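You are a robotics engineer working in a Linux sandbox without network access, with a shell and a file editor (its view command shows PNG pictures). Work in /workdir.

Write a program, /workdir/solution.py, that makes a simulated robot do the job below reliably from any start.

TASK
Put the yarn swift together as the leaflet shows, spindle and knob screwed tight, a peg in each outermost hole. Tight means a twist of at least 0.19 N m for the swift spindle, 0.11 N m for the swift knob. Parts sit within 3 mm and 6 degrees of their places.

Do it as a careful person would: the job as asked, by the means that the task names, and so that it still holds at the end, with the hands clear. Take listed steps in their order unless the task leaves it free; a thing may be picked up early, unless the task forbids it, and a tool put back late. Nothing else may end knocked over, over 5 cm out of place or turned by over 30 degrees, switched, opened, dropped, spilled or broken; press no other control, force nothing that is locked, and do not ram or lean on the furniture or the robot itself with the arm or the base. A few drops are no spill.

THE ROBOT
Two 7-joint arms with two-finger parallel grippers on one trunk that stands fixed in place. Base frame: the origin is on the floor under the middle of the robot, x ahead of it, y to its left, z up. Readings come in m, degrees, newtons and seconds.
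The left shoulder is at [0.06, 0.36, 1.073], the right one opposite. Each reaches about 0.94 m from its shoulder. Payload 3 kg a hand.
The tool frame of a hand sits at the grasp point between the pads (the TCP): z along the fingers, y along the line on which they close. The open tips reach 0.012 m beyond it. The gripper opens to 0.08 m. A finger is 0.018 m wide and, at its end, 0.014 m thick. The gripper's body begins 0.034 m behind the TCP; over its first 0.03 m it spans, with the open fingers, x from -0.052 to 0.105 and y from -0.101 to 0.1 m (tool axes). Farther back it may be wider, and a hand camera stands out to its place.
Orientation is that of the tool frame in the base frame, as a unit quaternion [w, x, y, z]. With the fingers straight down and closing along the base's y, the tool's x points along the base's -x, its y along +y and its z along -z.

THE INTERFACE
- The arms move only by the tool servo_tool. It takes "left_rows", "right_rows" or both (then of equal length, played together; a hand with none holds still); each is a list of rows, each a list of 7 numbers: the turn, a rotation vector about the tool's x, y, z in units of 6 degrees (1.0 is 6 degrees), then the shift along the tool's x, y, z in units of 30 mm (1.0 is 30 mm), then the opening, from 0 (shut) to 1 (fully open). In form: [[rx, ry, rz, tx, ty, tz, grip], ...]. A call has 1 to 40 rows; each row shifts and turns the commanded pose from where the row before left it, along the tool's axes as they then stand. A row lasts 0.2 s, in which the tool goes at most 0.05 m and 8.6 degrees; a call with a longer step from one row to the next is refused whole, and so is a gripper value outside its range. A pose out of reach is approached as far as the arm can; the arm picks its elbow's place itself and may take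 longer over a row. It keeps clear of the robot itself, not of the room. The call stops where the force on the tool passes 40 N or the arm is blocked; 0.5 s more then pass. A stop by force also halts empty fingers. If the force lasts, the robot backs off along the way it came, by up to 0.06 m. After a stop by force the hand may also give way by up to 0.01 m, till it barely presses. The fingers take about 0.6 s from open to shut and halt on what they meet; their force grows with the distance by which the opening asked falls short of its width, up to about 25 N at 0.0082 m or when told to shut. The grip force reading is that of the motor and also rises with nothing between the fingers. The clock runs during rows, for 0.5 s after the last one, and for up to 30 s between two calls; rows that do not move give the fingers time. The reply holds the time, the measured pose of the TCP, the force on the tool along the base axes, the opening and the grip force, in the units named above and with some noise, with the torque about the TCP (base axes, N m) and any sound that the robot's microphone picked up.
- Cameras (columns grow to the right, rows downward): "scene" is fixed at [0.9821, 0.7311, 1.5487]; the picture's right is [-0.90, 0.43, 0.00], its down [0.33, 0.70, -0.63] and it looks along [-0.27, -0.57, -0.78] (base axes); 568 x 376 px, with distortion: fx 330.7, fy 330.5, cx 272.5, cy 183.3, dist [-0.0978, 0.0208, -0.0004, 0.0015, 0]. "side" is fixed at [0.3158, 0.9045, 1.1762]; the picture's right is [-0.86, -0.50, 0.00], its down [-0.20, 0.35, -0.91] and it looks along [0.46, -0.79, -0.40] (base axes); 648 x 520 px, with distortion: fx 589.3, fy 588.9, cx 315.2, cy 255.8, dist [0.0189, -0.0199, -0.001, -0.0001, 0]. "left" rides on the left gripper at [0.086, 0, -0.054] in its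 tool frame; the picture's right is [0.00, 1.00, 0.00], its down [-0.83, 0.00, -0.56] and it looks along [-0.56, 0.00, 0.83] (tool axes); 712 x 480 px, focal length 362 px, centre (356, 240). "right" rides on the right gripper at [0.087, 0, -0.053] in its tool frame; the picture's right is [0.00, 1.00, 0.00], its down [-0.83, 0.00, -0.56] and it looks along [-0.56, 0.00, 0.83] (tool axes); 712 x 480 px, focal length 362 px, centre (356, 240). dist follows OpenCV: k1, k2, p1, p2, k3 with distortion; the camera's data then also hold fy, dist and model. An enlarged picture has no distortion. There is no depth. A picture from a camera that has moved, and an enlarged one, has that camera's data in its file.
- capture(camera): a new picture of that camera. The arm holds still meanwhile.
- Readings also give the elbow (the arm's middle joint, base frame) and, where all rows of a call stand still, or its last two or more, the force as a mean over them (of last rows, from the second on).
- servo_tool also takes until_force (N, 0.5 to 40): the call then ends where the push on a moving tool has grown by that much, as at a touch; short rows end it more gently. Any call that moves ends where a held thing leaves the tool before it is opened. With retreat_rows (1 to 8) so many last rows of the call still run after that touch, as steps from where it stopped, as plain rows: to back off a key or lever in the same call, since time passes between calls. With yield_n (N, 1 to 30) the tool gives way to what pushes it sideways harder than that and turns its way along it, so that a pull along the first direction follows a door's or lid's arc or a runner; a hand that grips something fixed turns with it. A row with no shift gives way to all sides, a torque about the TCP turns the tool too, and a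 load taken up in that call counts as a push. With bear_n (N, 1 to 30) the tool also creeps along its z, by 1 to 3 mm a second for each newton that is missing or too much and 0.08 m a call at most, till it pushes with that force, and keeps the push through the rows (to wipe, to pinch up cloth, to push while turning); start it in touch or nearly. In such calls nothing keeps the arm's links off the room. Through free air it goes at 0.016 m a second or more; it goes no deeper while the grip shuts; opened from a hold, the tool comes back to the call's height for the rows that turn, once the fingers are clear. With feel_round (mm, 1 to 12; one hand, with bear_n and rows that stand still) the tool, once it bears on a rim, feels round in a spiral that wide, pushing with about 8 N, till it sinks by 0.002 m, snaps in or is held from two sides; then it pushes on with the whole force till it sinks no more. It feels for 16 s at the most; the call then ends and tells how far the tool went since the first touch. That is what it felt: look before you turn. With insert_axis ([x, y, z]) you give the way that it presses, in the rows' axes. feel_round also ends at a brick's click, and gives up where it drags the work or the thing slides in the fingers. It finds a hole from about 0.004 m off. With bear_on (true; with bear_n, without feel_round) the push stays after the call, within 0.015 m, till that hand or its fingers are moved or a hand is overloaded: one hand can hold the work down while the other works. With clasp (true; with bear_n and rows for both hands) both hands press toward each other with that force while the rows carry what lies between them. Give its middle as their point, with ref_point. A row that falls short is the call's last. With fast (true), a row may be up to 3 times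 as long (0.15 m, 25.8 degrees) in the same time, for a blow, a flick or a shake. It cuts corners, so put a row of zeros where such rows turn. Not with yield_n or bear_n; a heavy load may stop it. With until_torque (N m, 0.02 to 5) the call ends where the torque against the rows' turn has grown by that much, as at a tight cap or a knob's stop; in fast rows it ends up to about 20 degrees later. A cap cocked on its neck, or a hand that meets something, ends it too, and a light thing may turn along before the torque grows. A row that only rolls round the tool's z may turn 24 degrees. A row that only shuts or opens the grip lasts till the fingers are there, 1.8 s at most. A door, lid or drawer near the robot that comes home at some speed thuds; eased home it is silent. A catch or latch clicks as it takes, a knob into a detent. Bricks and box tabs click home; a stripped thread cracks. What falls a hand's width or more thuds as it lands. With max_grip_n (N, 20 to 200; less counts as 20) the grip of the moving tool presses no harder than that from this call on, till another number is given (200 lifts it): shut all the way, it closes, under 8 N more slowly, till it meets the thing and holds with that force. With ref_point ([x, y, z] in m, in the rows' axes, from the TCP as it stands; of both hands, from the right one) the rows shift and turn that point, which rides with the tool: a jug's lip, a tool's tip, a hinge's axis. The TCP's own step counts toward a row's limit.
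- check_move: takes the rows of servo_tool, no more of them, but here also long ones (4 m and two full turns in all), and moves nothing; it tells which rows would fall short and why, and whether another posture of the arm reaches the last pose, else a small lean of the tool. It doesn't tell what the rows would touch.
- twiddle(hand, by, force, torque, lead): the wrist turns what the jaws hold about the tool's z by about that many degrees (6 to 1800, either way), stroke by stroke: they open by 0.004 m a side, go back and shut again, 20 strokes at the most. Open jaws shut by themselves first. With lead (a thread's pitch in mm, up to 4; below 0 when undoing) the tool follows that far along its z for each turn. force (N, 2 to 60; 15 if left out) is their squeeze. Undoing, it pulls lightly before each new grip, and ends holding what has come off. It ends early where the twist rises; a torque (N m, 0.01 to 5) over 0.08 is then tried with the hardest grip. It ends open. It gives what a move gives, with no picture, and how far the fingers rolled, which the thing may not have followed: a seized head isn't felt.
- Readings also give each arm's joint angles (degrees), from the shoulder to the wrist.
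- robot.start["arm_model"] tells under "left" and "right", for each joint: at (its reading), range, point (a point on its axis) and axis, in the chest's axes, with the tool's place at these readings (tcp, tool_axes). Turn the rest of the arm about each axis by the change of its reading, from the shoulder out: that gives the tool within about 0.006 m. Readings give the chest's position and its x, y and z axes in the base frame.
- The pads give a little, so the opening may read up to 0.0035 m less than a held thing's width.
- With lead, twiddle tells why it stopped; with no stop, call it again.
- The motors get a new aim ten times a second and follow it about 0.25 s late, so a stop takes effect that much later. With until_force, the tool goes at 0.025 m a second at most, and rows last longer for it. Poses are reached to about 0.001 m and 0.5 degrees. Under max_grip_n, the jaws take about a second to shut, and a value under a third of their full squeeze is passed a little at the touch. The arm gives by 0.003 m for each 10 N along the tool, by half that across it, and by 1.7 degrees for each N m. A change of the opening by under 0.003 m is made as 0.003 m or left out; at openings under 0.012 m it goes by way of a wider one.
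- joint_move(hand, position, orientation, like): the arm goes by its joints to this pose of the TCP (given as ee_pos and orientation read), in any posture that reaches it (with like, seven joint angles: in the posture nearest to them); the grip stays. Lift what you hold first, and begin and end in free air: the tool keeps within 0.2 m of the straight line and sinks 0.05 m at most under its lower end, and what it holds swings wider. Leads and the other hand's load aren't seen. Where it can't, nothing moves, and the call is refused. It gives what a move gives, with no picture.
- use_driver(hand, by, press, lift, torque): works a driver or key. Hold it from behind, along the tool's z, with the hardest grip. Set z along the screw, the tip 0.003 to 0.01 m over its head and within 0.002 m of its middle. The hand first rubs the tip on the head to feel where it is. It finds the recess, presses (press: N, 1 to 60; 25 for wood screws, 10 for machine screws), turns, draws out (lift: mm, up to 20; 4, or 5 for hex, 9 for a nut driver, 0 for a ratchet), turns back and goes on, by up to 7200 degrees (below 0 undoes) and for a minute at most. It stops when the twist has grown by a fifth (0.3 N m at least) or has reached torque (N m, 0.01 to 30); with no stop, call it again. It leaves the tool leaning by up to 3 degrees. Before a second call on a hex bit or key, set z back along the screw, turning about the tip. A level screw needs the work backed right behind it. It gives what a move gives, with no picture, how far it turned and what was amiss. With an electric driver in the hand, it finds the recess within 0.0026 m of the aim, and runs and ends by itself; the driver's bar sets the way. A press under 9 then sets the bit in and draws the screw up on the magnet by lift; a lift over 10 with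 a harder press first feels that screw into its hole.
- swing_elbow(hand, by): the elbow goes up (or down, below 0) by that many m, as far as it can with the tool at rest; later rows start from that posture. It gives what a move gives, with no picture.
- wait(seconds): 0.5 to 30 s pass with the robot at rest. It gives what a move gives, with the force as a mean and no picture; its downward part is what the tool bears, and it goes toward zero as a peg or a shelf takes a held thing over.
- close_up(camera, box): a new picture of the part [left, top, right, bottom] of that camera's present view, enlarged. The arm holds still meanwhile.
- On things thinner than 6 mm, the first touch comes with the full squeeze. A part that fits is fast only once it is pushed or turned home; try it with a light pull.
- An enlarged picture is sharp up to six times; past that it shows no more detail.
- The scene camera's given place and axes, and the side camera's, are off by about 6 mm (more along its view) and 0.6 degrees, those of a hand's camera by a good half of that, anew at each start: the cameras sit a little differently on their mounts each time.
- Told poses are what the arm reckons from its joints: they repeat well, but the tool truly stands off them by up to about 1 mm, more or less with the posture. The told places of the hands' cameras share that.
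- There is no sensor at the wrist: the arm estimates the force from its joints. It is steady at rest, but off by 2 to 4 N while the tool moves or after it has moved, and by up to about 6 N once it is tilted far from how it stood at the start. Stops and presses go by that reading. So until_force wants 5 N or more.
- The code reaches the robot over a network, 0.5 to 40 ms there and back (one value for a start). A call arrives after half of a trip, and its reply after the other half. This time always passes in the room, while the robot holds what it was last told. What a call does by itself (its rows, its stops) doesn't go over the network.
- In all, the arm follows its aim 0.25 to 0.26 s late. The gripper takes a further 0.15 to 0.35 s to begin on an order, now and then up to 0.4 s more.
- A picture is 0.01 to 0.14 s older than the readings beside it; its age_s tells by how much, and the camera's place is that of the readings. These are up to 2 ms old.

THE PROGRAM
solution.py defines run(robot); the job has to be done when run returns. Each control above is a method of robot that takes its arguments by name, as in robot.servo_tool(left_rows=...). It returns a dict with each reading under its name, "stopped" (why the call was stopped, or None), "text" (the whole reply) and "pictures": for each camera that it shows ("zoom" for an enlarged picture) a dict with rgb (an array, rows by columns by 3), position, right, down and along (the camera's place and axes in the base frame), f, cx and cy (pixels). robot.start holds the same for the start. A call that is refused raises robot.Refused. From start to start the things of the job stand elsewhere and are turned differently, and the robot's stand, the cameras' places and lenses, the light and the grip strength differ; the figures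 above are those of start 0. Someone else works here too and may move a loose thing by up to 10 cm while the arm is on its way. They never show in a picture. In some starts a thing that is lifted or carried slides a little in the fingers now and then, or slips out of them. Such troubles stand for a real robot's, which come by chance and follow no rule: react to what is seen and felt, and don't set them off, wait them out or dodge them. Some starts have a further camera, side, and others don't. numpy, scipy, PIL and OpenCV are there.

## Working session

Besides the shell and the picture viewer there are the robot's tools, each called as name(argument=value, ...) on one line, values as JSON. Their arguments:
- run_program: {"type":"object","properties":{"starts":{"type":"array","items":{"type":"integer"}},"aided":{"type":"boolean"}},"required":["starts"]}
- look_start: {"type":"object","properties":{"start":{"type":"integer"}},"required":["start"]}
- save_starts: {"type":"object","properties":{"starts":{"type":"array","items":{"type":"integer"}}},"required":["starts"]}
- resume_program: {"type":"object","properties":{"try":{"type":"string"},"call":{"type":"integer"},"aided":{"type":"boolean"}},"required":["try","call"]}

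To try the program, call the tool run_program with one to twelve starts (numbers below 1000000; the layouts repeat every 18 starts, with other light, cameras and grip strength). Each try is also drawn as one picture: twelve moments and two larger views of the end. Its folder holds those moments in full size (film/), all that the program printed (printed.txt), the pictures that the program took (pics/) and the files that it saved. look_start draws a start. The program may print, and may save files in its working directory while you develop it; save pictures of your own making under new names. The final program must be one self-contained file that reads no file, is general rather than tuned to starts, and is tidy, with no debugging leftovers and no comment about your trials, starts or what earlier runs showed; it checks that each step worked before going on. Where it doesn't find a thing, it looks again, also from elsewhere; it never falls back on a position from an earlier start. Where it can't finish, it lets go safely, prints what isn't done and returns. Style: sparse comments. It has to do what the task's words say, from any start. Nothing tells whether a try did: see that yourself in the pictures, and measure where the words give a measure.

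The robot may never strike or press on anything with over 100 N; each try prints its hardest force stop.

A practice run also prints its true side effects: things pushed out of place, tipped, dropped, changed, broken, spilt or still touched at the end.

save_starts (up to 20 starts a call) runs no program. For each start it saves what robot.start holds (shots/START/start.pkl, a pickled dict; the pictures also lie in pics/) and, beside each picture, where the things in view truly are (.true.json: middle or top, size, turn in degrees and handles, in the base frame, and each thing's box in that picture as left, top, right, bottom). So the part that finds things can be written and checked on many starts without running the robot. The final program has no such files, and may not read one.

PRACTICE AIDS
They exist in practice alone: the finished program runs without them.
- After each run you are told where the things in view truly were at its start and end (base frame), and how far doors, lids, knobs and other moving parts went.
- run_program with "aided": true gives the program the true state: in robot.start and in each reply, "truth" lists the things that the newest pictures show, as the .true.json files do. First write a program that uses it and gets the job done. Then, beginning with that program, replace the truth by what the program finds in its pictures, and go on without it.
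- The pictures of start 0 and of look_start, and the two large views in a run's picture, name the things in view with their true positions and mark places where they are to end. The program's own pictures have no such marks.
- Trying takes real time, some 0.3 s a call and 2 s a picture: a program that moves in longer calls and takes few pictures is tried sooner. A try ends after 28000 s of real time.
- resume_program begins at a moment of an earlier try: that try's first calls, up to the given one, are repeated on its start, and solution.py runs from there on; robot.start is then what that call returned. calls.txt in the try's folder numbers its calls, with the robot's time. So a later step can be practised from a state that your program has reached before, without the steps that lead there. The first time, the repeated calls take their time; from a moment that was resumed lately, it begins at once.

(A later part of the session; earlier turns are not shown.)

```bash
cd /workdir; sed -n 620,1250p solution.py
```

```text
    score = share(fit(Body([part], sigma, pivot(part)), views, others)[1])
    if lean(part.T) < 7 and part.kind in ('ring', 'knob'):
        part.T = flat(*part.p, heading(part.T))
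        score = share(fit(Body([part], (2, 2, 1, 0.1, 0.1, facets)), views, others)[1])
    return score


def upright(T):
    """The pose of a peg that stands straight, with its pin where it is."""
    return about(carry(T, PIN), swing(T[:3, 2], Z)) @ T


def plumb(peg, views, others, reach):
    """Finds how a peg leans in its hole, and returns how well it fits."""
    search(Body([peg], (9,) * 6, peg.T @ shift(*PIN)), views, others, (reach, reach, 0, 10, 10, 0))
    return share(fit(Body([peg], (2, 2, 1, 6, 6, 0), peg.T @ shift(*PIN)), views, others)[1], 30)


def relocate(part, views, others):
    """Like locate; a bar that fits less than well is also tried further along its line."""
    start = part.T
    best = locate(part, views, others), part.T
    for slide in np.arange(-0.1, 0.101, 0.01) if part.kind in BARS and 0.2 < best[0] < 0.82 else ():
        part.T = start @ shift(slide)
        best = max(best, (locate(part, views, others) - 0.05, part.T), key=lambda b: b[0])
    part.T = best[1]
    return best[0]


def recognise(part, views, others, reach):
    """Like locate, but the colour has to be right as well."""
    return locate(part, views, others, reach) * min(1, colour_share(part, views, others) / 0.4)


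def overhang(board, points, weights=(1, 1)):
    return norm(np.maximum(np.abs(carry(inv(board.T), points)[..., :2]) - (0.195, 0.37), 0) * weights, axis=-1)


def stray(board, points):
    """How unlikely a place is for a part. Off the board, the floor or the leaflet can look like one."""
    return overhang(board, points, (4, 2))


def patches(kind, views, others, board, size, headings, count, level=0.0):
    """Places on and round the board where the kind's colour fills a rectangle of this size."""
    ticks, colour = np.arange(-0.55, 0.55, 2.5 * MM), COLOURS[kind][0]
    covers = [p for p in others if not level or p.kind not in COLOURS or COLOURS[p.kind][0] == colour]
    image = top_map(views, lambda v: (v.tint(colour), v.free_of(covers)), board.p, TOP + 0.013 + level, 0.55, 2.5 * MM)
    cells = board.p + np.stack(np.broadcast_arrays(ticks, ticks[:, None], 0), -1)
    image *= np.clip(1 - stray(board, cells) / 0.25, 0, 1)
    found = rectangles(image, board.p, 2.5 * MM, size, 0.015, headings, count)
    return [(p, angle) for strength, p, angle in found if strength > 0.12]


LEVELS = (0, 0.005, 0.012, 0.022, 0.036, 0.054, 0.072)  # by how much other parts may prop a part up


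def tips(level, half):
    """The tilts of a long part that is propped up: none, or with one of its ends down."""
    tip = np.degrees(np.arcsin(min(level / half, 0.6)))
    return (0, tip, -tip) if level else (0,)


def find_bar(kind, views, others, board, seats, level):
    """Scores and poses for a bar: on a seat, where its colour is and its notch shows the right way up, or on edge."""
    size = np.ptp(SHAPES[kind].corners, axis=0)
    for trial in [Part(kind, seat) for seat in seats]:
        yield recognise(trial, views, others, 8), trial.T
    spots = patches(kind, views, others, board, size[:2], np.arange(0, 180, 2), 4, level)
    for (p, angle), tip in itertools.product(spots, tips(level, size[0] / 2)):
        trials = [Part(k, flat(*p, TOP + size[2] / 2 + level, angle) @ turn(Y, tip)) for k in (kind, TWINS[kind])]
        if level:
            search(Body(trials[:1], (9,) * 6, trials[0].T), views, others, (0, 18, 9, 0, 3, 4))
            fit(Body(trials[:1], (1, 5, 5, 8, 4, 4), trials[0].T), views, others, (6, 4, 3))
        reach = (45, 2, 0, 0, 0, 0) if level else (45, 18, 0, 0, 0, 2)
        search(Body(trials[:1], (9,) * 6, trials[0].T), views, others, reach)
        score, detail = recognise(trials[0], views, others, 4) - 2 * overhang(board, trials[0].p), []
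        trials[1].T = trials[0].T
        for trial in trials:
            points, hits = fit(Body([trial], (0.1,) * 6), views, others, (2,))
            detail.append(share(hits[norm(points - trial.p, axis=1) < 0.8 * size[1]], 30))
        if detail[0] > detail[1]:
            yield score, trials[0].T
    for (p, angle), side in itertools.product(spots if level == LEVELS[1] else (), (90, -90)):
        trial = Part(kind, flat(*p, TOP + size[1] / 2, angle) @ turn(X, side))
        search(Body([trial], (9,) * 6, pivot(trial)), views, others, (45, 18, 0, 0, 0, 4))
        yield recognise(trial, views, others, 4) - 2 * overhang(board, trial.p), trial.T


def stances(kind, level):
    """The ways in which a small part may rest, as rotations."""
    def around(tilts, step):
        return [turn(Z, a) @ turn(Y, tilt) for tilt in tilts for a in range(0, 360, step)]
    if kind in ('spindle', 'peg'):
        return around([(87 if kind == 'peg' else 102) + tip for tip in tips(level, 0.042)], 15)
    toppled = around([90], 20)[:9] if kind == 'ring' else around([90], 30) + [turn(X, 180)]
    return [np.eye(4)] + around([28], 45) + toppled


def find_small(kind, views, others, board, sockets, level):
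    """Scores and poses for a small part: at a patch of its colour, or standing in one of the sockets."""
    guesses, side, poses = list(sockets), {'spindle': 0.018, 'peg': 0.014}.get(kind, 0.03), stances(kind, level)
    for spot, _ in patches(kind, views, others, board, (side, side), [0], 4, level):
        trials = []
        for R in poses:
            on_table = overhang(board, np.r_[spot, TOP]) > 0.01 or not level and 0 < lean(R) < 45
            z = rest_height(kind, poses[0] if level else R) + level - (TOP - TABLE) * on_table
            trials.append(Part(kind, flat(*(spot - carry(R, COLOURS[kind][1].mean(0))[:2]), z) @ R))
        reach = (30 if kind == 'peg' else 9, 9, 6 * bool(level), 0, 0, 0)
        scores = [search(Body([t], (9,) * 6, pivot(t)), views, others, reach) for t in trials]
        guesses += [trials[k].T for k in {0, *np.argsort(scores)[-3:]}]
    for trial in [Part(kind, T) for T in guesses]:
        score = recognise(trial, views, others, 4) - stray(board, trial.p)
        yield score + 0.06 * (lean(trial.T) < 1 and score > 0.5), trial.T


# ---------------------------------------------------------------- the arms

class Arm:
    def __init__(self, robot, side):
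        self.robot, self.side = robot, side
        self.load = self.held = self.grasp = self.taken = None
        self.lens, self.white = np.eye(4), np.ones(3)
        self.shunned = []  # tool poses with which the present step has failed
        start, model = robot.start, robot.start['arm_model'][side]
        chest = pose(np.array(start['chest axes']).T, start['chest position'])
        self.at, self.limits = np.radians(model['at']), np.radians(model['range'])
        self.pivots, self.axes = carry(chest, np.array(model['point'])), unit(np.array(model['axis']) @ chest[:3, :3].T)
        self.tcp = chest @ pose(np.array(model['tool_axes']).T, model['tcp'])
        self.sign = 1 if side == 'left' else -1
        self.rest = flat(0.63, self.sign * 0.56, TOP + 0.3) @ DOWN
        self.read(start)
        self.mount = inv(self.T) @ camera_pose(start['pictures'][side])
        self.grip = min(1.0, self.opening / 0.08)

    def read(self, reply):
        w, x, y, z = reply[self.side + '_orientation']
        self.T = pose(Rotation.from_quat([x, y, z, w]).as_matrix(), reply[self.side + '_ee_pos'])
        self.opening, self.torque = reply[self.side + '_grip_width'], reply[self.side + '_moment'][2]
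        self.joints = np.radians(reply[self.side + '_joint angles'])
        if self.load:
            part, self.load.T = self.load, self.T @ self.held
            if self.opening < self.grasp.width - 4.5 * MM:
                part.T, self.load = part.lay, None
                raise Trouble(f'the {part.kind} slipped out of the fingers')
        return reply

    def mid_roll(self, T):
        """The roll about the vertical in the middle of the wrist's travel, at this place (degrees)."""
        out = T[:3, 3] - 0.2 * T[:3, 2] - self.pivots[0]
        return np.degrees(self.sign * self.limits[6].mean() + np.arctan2(out[1], out[0]))

    def angles(self, T, bias=0.0):
        """Roll about the vertical, within the wrist's travel, and the lean of the fingers (degrees)."""
        tilt, middle = swing(-Z, T[:3, 2]), self.mid_roll(T) + bias
        roll = middle + wrap(heading(inv(tilt) @ T @ DOWN) - middle)
        return np.r_[roll, Rotation.from_matrix(tilt[:3, :3]).as_rotvec(degrees=True)[:2]]

    def strain(self, poses):
        """How hard each tool pose is on the arm: 0 when easy, infinite when out of reach."""
        poses = np.asarray(poses).reshape(-1, 4, 4)
        n, strain = len(poses), np.full(len(poses), np.inf)
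        out = poses[:, :3, 3] - 0.21 * poses[:, :3, 2] - self.pivots[0]
        near = norm(out, axis=1) < 0.81
        if not near.any():
            return strain
        poses, out, n = poses[near], out[near], near.sum()
        azimuth = np.arctan2(out[:, 1], out[:, 0])
        x = poses[:, :3, 0] - (poses[:, 2, 0] / (poses[:, 2, 2] - 1.001))[:, None] * (poses[:, :3, 2] - Z)
        middle = self.limits[6].mean()
        easy = np.tile(np.radians([0.0, 30, 0, 100, 0, 50, 0]), (n, 1))
        easy[:, 0] = -self.sign * azimuth
        easy[:, 6] = middle + wrap(self.sign * (np.arctan2(-x[:, 1], -x[:, 0]) - azimuth) - middle, 2 * np.pi)
        lo, hi = self.limits[:, 0] + np.radians([5, 5, 5, 24, 5, 7, 5]), self.limits[:, 1] - np.radians(5)
        q = np.clip(easy, lo, hi)
        skews = np.cross(np.eye(3), self.axes[:, None])
        for i in range(22):
            R, t, J = np.tile(np.eye(3), (n, 1, 1)), np.zeros((n, 3)), np.zeros((n, 6, 7))
            for j, (K, pivot, axis) in enumerate(zip(skews, self.pivots, self.axes)):
                J[:, :3, j], J[:, 3:, j] = R @ pivot + t, R @ axis
                a = (q[:, j] - self.at[j])[:, None, None]
                R = R @ (np.eye(3) + np.sin(a) * K + (1 - np.cos(a)) * (K @ K))
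                t = J[:, :3, j] - R @ pivot
            p = R @ self.tcp[:3, 3] + t
            J[:, :3] = np.cross(J[:, 3:], p[:, :, None] - J[:, :3], axis=1)
            J[:, 3:] *= 0.25
            miss = Rotation.from_matrix(poses[:, :3, :3] @ (R @ self.tcp[:3, :3]).transpose(0, 2, 1)).as_rotvec()
            miss = np.hstack([poses[:, :3, 3] - p, 0.25 * miss])
            pull = 0.2 * (easy - q) * [1, 1, 1, 0, 1, 1, 0] * (i < 14)
            free = miss[..., None] - J @ pull[..., None]
            step = (J.transpose(0, 2, 1) @ np.linalg.solve(J @ J.transpose(0, 2, 1) + 3e-4 * np.eye(6), free))[..., 0]
            q = np.clip(q + np.clip(step + pull, -0.4, 0.4), lo, hi)
        slack = np.degrees(np.minimum(q - lo, hi - q))
        cost = 3 * sum(np.maximum(0, 1 - slack / wanted) ** 2 for wanted in ([20, 20, 20, 30, 20, 20, 15], 4)).sum(1)
        cost += 3 * np.maximum(0, 1 - np.degrees(q[:, 5]) / 20) ** 2  # a straight wrist can't turn every way
        strain[near] = np.where(norm(miss, axis=1) < MM, cost, np.inf)
        return strain

    def path(self, a, b, stride=0.04, degrees=8.0):
        """Poses from a to b on a straight line, rolling the way that the wrist can."""
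        wound = self.sign * np.degrees(self.joints[6] - self.limits[6].mean())
        first, last = self.angles(a, wound / 2), self.angles(b)
        if Rotation.from_matrix((inv(a) @ b)[:3, :3]).magnitude() < 0.4:
            last[0] = first[0] + wrap(last[0] - first[0])
        change = last - first
        n = int(np.ceil(max(1, norm(b[:3, 3] - a[:3, 3]) / stride, (abs(change[0]) + norm(change[1:])) / degrees)))
        poses = []
        for t in np.arange(1, n + 1) / n:
            roll, *tilt = first + t * change
            place = a[:3, 3] + t * (b[:3, 3] - a[:3, 3])
            poses.append(twist(np.r_[place, np.radians(tilt), 0]) @ turn(Z, roll) @ DOWN)
        return poses

    def row(self, step=np.eye(4)):
        rotation = Rotation.from_matrix(step[:3, :3]).as_rotvec(degrees=True)
        return [float(v) for v in (*rotation / 6, *step[:3, 3] / 0.03, self.grip)]

    def play(self, rows, **options):
        """Plays the rows and returns why they stopped, if they did."""
        for i in range(0, len(rows), 40):
            stopped = self.read(self.robot.servo_tool(**{self.side + '_rows': rows[i:i + 40]}, **options))['stopped']
            if stopped:
                return stopped
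        return None

    def follow(self, poses, rest=0, **options):
        steps = [inv(a) @ b for a, b in zip([self.T] + poses, poses)]
        return self.play([self.row(step) for step in steps] + [self.row()] * rest, **options)

    def go(self, goal, stride=0.04, degrees=8.0, rest=0, **options):
        return self.follow(self.path(self.T, goal, stride, degrees), rest, **options)

    def off(self, goal):
        """Distance to a pose, with a degree counted as a millimetre."""
        return max(norm(goal[:3, 3] - self.T[:3, 3]),
                   np.degrees(Rotation.from_matrix((inv(goal) @ self.T)[:3, :3]).magnitude()) * MM)

    def settle(self, goal, within=0.6 * MM):
        for _ in range(3):
            if self.off(goal) < within or self.go(goal, 0.02, rest=1):
                break

    def lift_elbow(self):
        if abs(np.sin(self.joints[1]) * np.sin(self.joints[2])) > 0.35:
            self.read(self.robot.swing_elbow(hand=self.side, by=0.2))

    def unwind(self):
        """Goes to the place of rest by the joints, into the plain posture."""
        self.read(self.robot.joint_move(hand=self.side, position=self.rest[:3, 3].tolist(), orientation=[0, 0, 1, 0],
                                        like=[-20, 12, 0, 110, 0, 60, -20]))

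    def rise(self, height):
        return self.go(shift(z=height) @ self.T, 0.015)

    def roll(self, degrees):
        n = int(abs(degrees) / 20) + 1
        self.play([self.row(turn(Z, -degrees / n))] * n)

    def jaws(self, opening):
        self.grip = float(np.clip(opening / 0.08, 0, 1))
        self.play([self.row()] * 2)

    def clamp(self, width):
        self.jaws(0)
        if not -3.5 * MM < self.opening - width < 1.5 * MM:
            raise Trouble('the fingers did not close on the part')

    def release(self, opening):
        self.load = None
        self.jaws(opening)

    def look(self, *details):
        """A picture, followed by an enlargement for each set of points."""
        self.play([self.row()])
        views = [View(self.robot.capture(camera=self.side)['pictures'][self.side], self)]
        for points in details:
            pixels, size = views[0].project(points)[0], views[0].size
            lo, hi = np.clip(pixels.min(0) - 20, 0, size), np.clip(pixels.max(0) + 20, 0, size)
            half = size * np.clip(((hi - lo) / size).max(), 0.25, 0.6) / 2
            middle = np.clip((lo + hi) / 2, half, size - half)
            box = [int(v) for v in (*middle - half, *middle + half)]
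            views.append(View(self.robot.close_up(camera=self.side, box=box)['pictures']['zoom'], self))
< truncated lines 283-377 >
...--------------------------------- what stands where

STEPS = ('foot', 'spindle', 'ring', 'lower arm', 'upper arm', 'knob', 'peg', 'peg', 'peg', 'peg')
HEIGHT = {'foot': 0, 'spindle': 0.0329, 'ring': 0.035, 'lower arm': 0.054, 'upper arm': 0.054, 'knob': 0.075}
ENTRY = {'foot': 0.022, 'spindle': 0.016, 'ring': 0.0465, 'lower arm': 0.0265, 'upper arm': 0.018, 'knob': 0.008,
         'peg': 0.013}  # height over its seat at which a part first meets the swift
THREAD = {'spindle': 0.0045, 'knob': 0.007}
ROTOR = ('lower arm', 'upper arm', 'peg')
STILL = np.zeros(2)


class Scene:
    def __init__(self, arms):
        self.arms, self.board, self.rack, self.base = arms, Part('board'), Part('rack'), Part('base')
        self.stand, self.rotor, self.loose = [self.base], [], [Part(kind) for kind in STEPS]
        self.home = None  # where the base first lay

    def parts(self, *but):
        return [p for p in (self.rack, *self.stand, *self.rotor, *self.loose) if p.T is not None and p not in but]

    def obstacles(self, *but):
        """The parts, and round the board the room that the leaflet and other things on the table may take."""
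        slope = self.board.T @ shift(0.215, 0, -0.01) @ turn(Y, 32)
        return (bulk(self.parts(*but)) + placed([span(-400, 400, 390, 600, -9, 38)], self.board.T)
                + placed([span(0, 99, -450, 450, 0, 340)], slope))

    def costs(self, arm, poses, opening, obstacles):
        """What it costs to bring the hand down to each of the poses; infinite where that can't be done."""
        hand, cost = fingers(opening) + PALM, np.full(len(poses), np.inf)
        floor = np.where(overhang(self.board, poses[:, :3, 3]) > 0, TABLE, TOP)
        at = np.flatnonzero((poses[:, 2, 2] < -0.55) & (lowest(poses, hand) > floor + 0.8 * MM))
        strain = arm.strain(poses[at])
        at, strain = at[np.isfinite(strain)], strain[np.isfinite(strain)]
        T = poses[at]
        room = np.min([gaps(shift(z=z) @ T, hand, obstacles, 0.015) for z in (0, LIFT / 2, LIFT)], 0)
        room[gaps(T, hand, bulk([self.board]), MM) < 0.8 * MM] = 0
        twisted = apart(T, arm.T)
        away = np.minimum(1, norm(T[:, :2, 3] - arm.T[:2, 3], axis=1) / 0.04 + 2 * twisted) + 0.1 * twisted
        awkward = 4 * (1 + T[:, 2, 2]) + 8 * np.abs(T[:, 2, 1]) + 4 * (1 - room / 0.015) ** 2
        blind = 4 * (gaps(T, SIGHT, obstacles, MM) < 0)
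        failed = sum(1.5 * (apart(T, S) < 0.6) * (norm(T[:, :3, 3] - S[:3, 3], axis=1) < 0.012) for S in arm.shunned)
        cost[at] = np.where(room > 2.5 * MM, strain + awkward + away + blind + failed, np.inf)
        return cost

    def table(self, arm, kind, places, grips, obstacles):
        """For each place of the part and each grip, the cost of the best tool pose, and that pose."""
        poses = np.array([alike(kind, T) for T in places])[:, None] @ np.array([grip.T for grip in grips])[:, None]
        cost = np.zeros(poses.shape[:3])
        for opening in {grip.open for grip in grips}:
            at = [grip.open == opening for grip in grips]
            cost[:, at] = self.costs(arm, poses[:, at].reshape(-1, 4, 4), opening, obstacles).reshape(cost[:, at].shape)
        best = np.take_along_axis(poses, cost.argmin(2)[..., None, None, None], 2)[:, :, 0]
        return cost.min(2) + [grip.cost / 2 for grip in grips], best

    def reach(self, part, obstacles):
        """The least that it costs to take the part where it lies."""
        return min(self.table(arm, part.kind, [part.T], GRIPS[part.kind], obstacles)[0].min() for arm in self.arms)

    def arrange(self):
        """Sets the swift level, and its rotor on the spindle."""
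        for group, z in ((self.stand, 0.011), (self.rotor, 0.065)):
            if group:
                fix = flat(*self.base.p[:2], TOP + z, heading(group[0].T)) @ inv(group[0].T)
                for part in group:
                    part.T = fix @ part.T

    def displace(self, degrees, slide):
        """Turns the rotor, and slides the whole swift."""
        spun = about(self.base.p, turn(Z, degrees))
        for part in self.stand + self.rotor:
            part.T = shift(*slide) @ (spun @ part.T if part in self.rotor else part.T)

    @contextmanager
    def suppose(self, degrees, slide=STILL):
        self.displace(degrees, slide)
        yield
        self.displace(-degrees, -slide)

    def spin(self):
        return heading(inv(self.base.T) @ self.rotor[0].T) if self.rotor else 0.0

    def seats(self, kind):
        if kind == 'peg':
            holes = [bar_.T @ shift(x, 0, 0.041) for bar_ in self.rotor[:2] for x in (-0.16, 0.16)]
            return [T for T in holes if all(norm(T[:3, 3] - peg.p) > 0.03 for peg in self.rotor[2:])]
        return [self.base.T @ flat(0, 0, HEIGHT[kind], {'foot': 90, 'upper arm': 90 + self.spin()}.get(kind, 0))]

    def seat_of(self, part):
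        """The free seat nearest to the part, turned as the part is, as far as the seat allows."""
        seat = min(self.seats(part.kind), key=lambda T: norm(T[:3, 3] - part.p))
        if part.kind in BARS:
            return max(alike(part.kind, seat), key=lambda T: T[:3, 0] @ part.T[:3, 0])
        return pose((swing(part.T[:3, 2], seat[:3, 2]) @ part.T)[:3, :3], seat[:3, 3])

    def misfit(self, part):
        """How far the part is beside and over its seat, and turned from it (degrees)."""
        off = inv(self.seat_of(part)) @ part.T
        return norm(off[:2, 3]), off[2, 3], np.degrees(Rotation.from_matrix(off[:3, :3]).magnitude())

    def seated(self, part, height=0.0, slack=0):
        """Whether the part is on its seat, or at most that high over it and turned by slack degrees more."""
        beside, over, turned_ = self.misfit(part)
        return (beside < (2.2 if part.kind in THREAD else 5) * MM and -5 * MM < over < height + 2 * MM
                and turned_ < slack + (3 if part.kind in BARS else 6))

    def add(self, part):
        self.arrange()
        part.T = self.seat_of(part)
        self.loose.remove(part)
        (self.rotor if part.kind in ROTOR else self.stand).append(part)

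    def ghosts(self, *kinds):
        return [Part(kind, self.seats(kind)[0]) for kind in kinds if any(p.kind == kind for p in self.loose)]

    def sockets(self, kind):
        """Poses in the rack's free holes."""
        if kind not in ('peg', 'spindle'):
            return []
        holes = [self.rack.T @ shift(x * MM, 0, {'peg': 0.045, 'spindle': 0.0384}[kind]) for x in SOCKETS]
        low = [part for part in self.parts(self.rack) if part.p[2] < holes[0][2, 3] + 0.02]
        return [T for T in holes if all(norm(T[:2, 3] - part.p[:2]) > 0.02 for part in low)]

    def free_places(self, part):
        """Poses in which the part could be laid down on the board, clear of all else and of the swift to be."""
        kind, tilt = part.kind, {'spindle': 102, 'peg': 87, 'knob': 90}.get(part.kind, 0)
        turns = [turn(Z, a) @ turn(Y, tilt) for a in range(0, 360 if tilt else 180, 45)]
        if kind in ('ring', 'knob'):
            turns = [np.eye(4)] + (turns if kind == 'knob' and lean(part.T) > 60 else [])
        grid = itertools.product(np.arange(-0.15, 0.11, 0.05), np.arange(-0.25, 0.31, 0.05), [0])
        spots = carry(self.board.T, np.array(list(grid)))
        poses = np.array([shift(*spot[:2], rest_height(kind, R)) @ R for spot in spots for R in turns])
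        poses = poses[[overhang(self.board, carry(T, part.shape.corners)).max() == 0 for T in poses]]
        room = gaps(poses, part.shape.bulk, self.obstacles(part) + bulk(self.ghosts('foot') * (kind != 'foot')), 0.06)
        best = np.argsort(norm(poses[:, :2, 3] - self.board.p[:2] + (0.12, 0.08), axis=1) - 5 * room)
        return list(poses[[i for i in best if room[i] > 0.015][:12 * len(turns) + 12]])

    def refit(self, views, reach=5, degrees=3):
        """Fits the swift to the views. Returns how well it fits where its parts are to be seen."""
        self.arrange()
        others, wide = self.parts(), (reach, reach, 0, 0, 0, degrees)
        hits = [best_fit(self.stand + self.rotor, views, others, (3, 3, 1.5, 0.25, 0.25, 2), wide)]
        if self.rotor:
            spun, tipped = (1.5, 1.5, 0, 0, 0, 10), (0, 0, 0, 4, 4, 3)
            play = (1.5, 1.5, 0.7, 0.2, 0.2, 3) if self.stand[-1].kind == 'knob' else (1.5, 1.5, 1.5, 0.7, 0.7, 3)
            hits = [best_fit(self.rotor, views, others, play, spun, tipped),
                    best_fit(self.stand, views, others, (1, 1, 1, 0.2, 0.2, 2), spun)]
        elif len(self.stand) > 1:  # the foot has play in its notch
            groups = self.stand[1:2], self.stand[:1] + self.stand[2:]
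            hits = [fit(Body(group, (0.3, 0.3, 0.05, 0.02, 0.02, 0.2)), views, others, (4, 3))[1] for group in groups]
        return share(np.concatenate(hits), 40)

    def track(self, views, reach=5, degrees=3):
        """Follows the swift from where it was, further afield if it doesn't fit there."""
        group, best = self.stand + self.rotor, (0.0, None)
        before = [part.T for part in group]
        for turned_, wider in ((0, 0), (0, 10), (-15, 4), (-30, 4)):
            if best[0] < 0.62:
                put(group, about(before[0][:3, 3], turn(Z, turned_)) @ np.array(before))
                score = self.refit(views, reach + wider, max(degrees, 8 * bool(wider))) - 0.05 * bool(wider)
                best = max(best, (score, [part.T for part in group]), key=lambda b: b[0])
        put(group, best[1] if best[0] > 0.5 else before)
        if best[0] <= 0.5:
            raise Trouble('the swift is not where it was')

    def find_swift(self, views):
        """Finds the swift as far as it is built: where it was, or else wherever there is a walnut bar."""
        group, before, best = self.stand + self.rotor, self.base.T, (0.0, None)
        shape = np.array([inv(before) @ part.T for part in group])
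        spots = patches('base', views, self.loose, self.board, (0.26, 0.04), np.arange(0, 180, 2), 2)
        starts = [before] + [flat(*p, before[2, 3], heading(before) + wrap(a - heading(before), 90)) for p, a in spots]
        for spin, start in itertools.product((0, 20, -20, 40, -40, 60, -60, 80, -80) if self.rotor else (0,), starts):
            if best[0] < 0.7:
                put(group, [start @ turn(Z, spin * (part in self.rotor)) @ T for part, T in zip(group, shape)])
                self.refit(views, 20, 10)
                best = max(best, (self.refit(views) - abs(spin) / 1000, [p.T for p in group]), key=lambda b: b[0])
        put(group, best[1] if best[0] > 0.55 else before @ shape)
        if best[0] <= 0.55:
            raise Trouble('the swift was not found')

    def refit_load(self, arm, views):
        """Finds how the part lies between the fingers. Returns how well it fits."""
        part, others, tool = arm.load, self.parts(), views[0].tool
        frame = tool @ turn(Y, np.degrees(np.arctan2(arm.held[0, 2], arm.held[2, 2])))
        best, facets = (0.0, tool @ arm.held), 15 * (part.kind in THREAD)
        for slide, pivot_, good in ((0, 0, 1), (5, 0, 0.85), (14, 0, 0.7), *((6, a, 0.62) for a in (14, -14, 28, -28))):
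            if best[0] < good:
                part.T = tool @ turn(Y, pivot_) @ arm.held
                search(Body([part], (9,) * 6, frame), views[:1], others, (slide, 0, slide, 0, min(2 * slide, 12), 0))
                search(Body([part], (9,) * 6, part.T), views, others, (0, 0, 0, 0, 0, facets))
                body = Body([part], (1.5, 0.3, 1.5, 0.7, 2, 0.7 + facets), frame)
                score = agreement(part, *refine(body, views, others))
                best = max(best, (score - slide / 200 - abs(pivot_) / 500, part.T), key=lambda b: b[0])
        arm.held = inv(tool) @ best[1]
        part.T = arm.T @ arm.held
        return best[0]

    def find(self, part, views):
        """Finds a loose part anew, unless it is still where it was."""
        if part.T is None or recognise(part, views, self.parts(), 8) < 0.78:
            part.T, seats = None, []
            if part.kind == self.loose[0].kind and part is not self.base:
                seats = [seat @ shift(z=THREAD.get(part.kind, 0) / 2) for seat in self.seats(part.kind)]
            best, finder = (0.6, None), find_bar if part.kind in BARS else find_small
            for level in LEVELS:
                if best[0] < 0.7:
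                    sockets = self.sockets(part.kind) + seats if level == 0 else []
                    for score, T in finder(part.kind, views, self.parts(), self.board, sockets, level):
                        propped = gaps(T[None], part.shape.bulk, bulk(self.parts()))[0] < 4 * MM
                        if level == 0 or propped or on_edge(part.kind, T):
                            best = max(best, (score - 0.05 * bool(level), T), key=lambda b: b[0])
            part.T = best[1]
        part.lay = part.T

    def take_in(self, views):
        """Brings all places up to date from pictures of the whole board."""
        if self.board.T is None:
            self.board.T = find_board(views)
            self.rack.T = self.board.T @ shift(y=-0.33)
            body = Body([self.board, self.rack], (20, 20, 0.1, 0.01, 0.01, 2))
            search(body, views, [], (20, 20, 0, 0, 0, 1))
            if share(fit(body, views, [], (8, 6, 4, 3))[1]) < 0.35:
                self.board.T = self.rack.T = None
                raise Trouble('the board was not found')
        grid = np.array([(x, y, 0) for x in np.arange(-0.18, 0.19, 0.02) for y in np.arange(-0.3, 0.36, 0.02)])
        wood = carry(self.board.T, grid)
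        for arm in self.arms:
            own = [view for view in views if view.arm is arm]
            colours = [view.sample(view.rgb, view.project(wood[view.open_to(wood, [])])[0][None])[0] for view in own]
            arm.white = np.median(np.vstack(colours), 0) if own else arm.white
        for view in views:
            anchor(view, [self.board, self.rack], self.parts())
        if len(self.stand) == 1:
            self.find(self.base, views)
        else:
            self.find_swift(views)
        if self.base.T is None:
            raise Trouble('the base was not found')
        self.home = self.base.p[:2] if self.home is None else self.home
        self.arrange()
        for part in sorted(self.loose, key=lambda p: (p.kind not in BARS, p.kind != 'peg')):
            self.find(part, views)


# ---------------------------------------------------------------- the job

STROKE = 255  # degrees that the wrist turns in one go: an odd number of half facets
PLUMB = 2.7  # degrees by which a peg may lean
RECEIVE = turn(X, -60) @ turn(Z, -90) @ DOWN


class Job:
    def __init__(self, robot):
        self.left, self.right = self.arms = Arm(robot, 'left'), Arm(robot, 'right')
        self.scene, self.surveys, self.calibrated = Scene(self.arms), 0, set()
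        self.move, self.cleared = None, []  # the move that is being made, and the parts laid aside for this step
```

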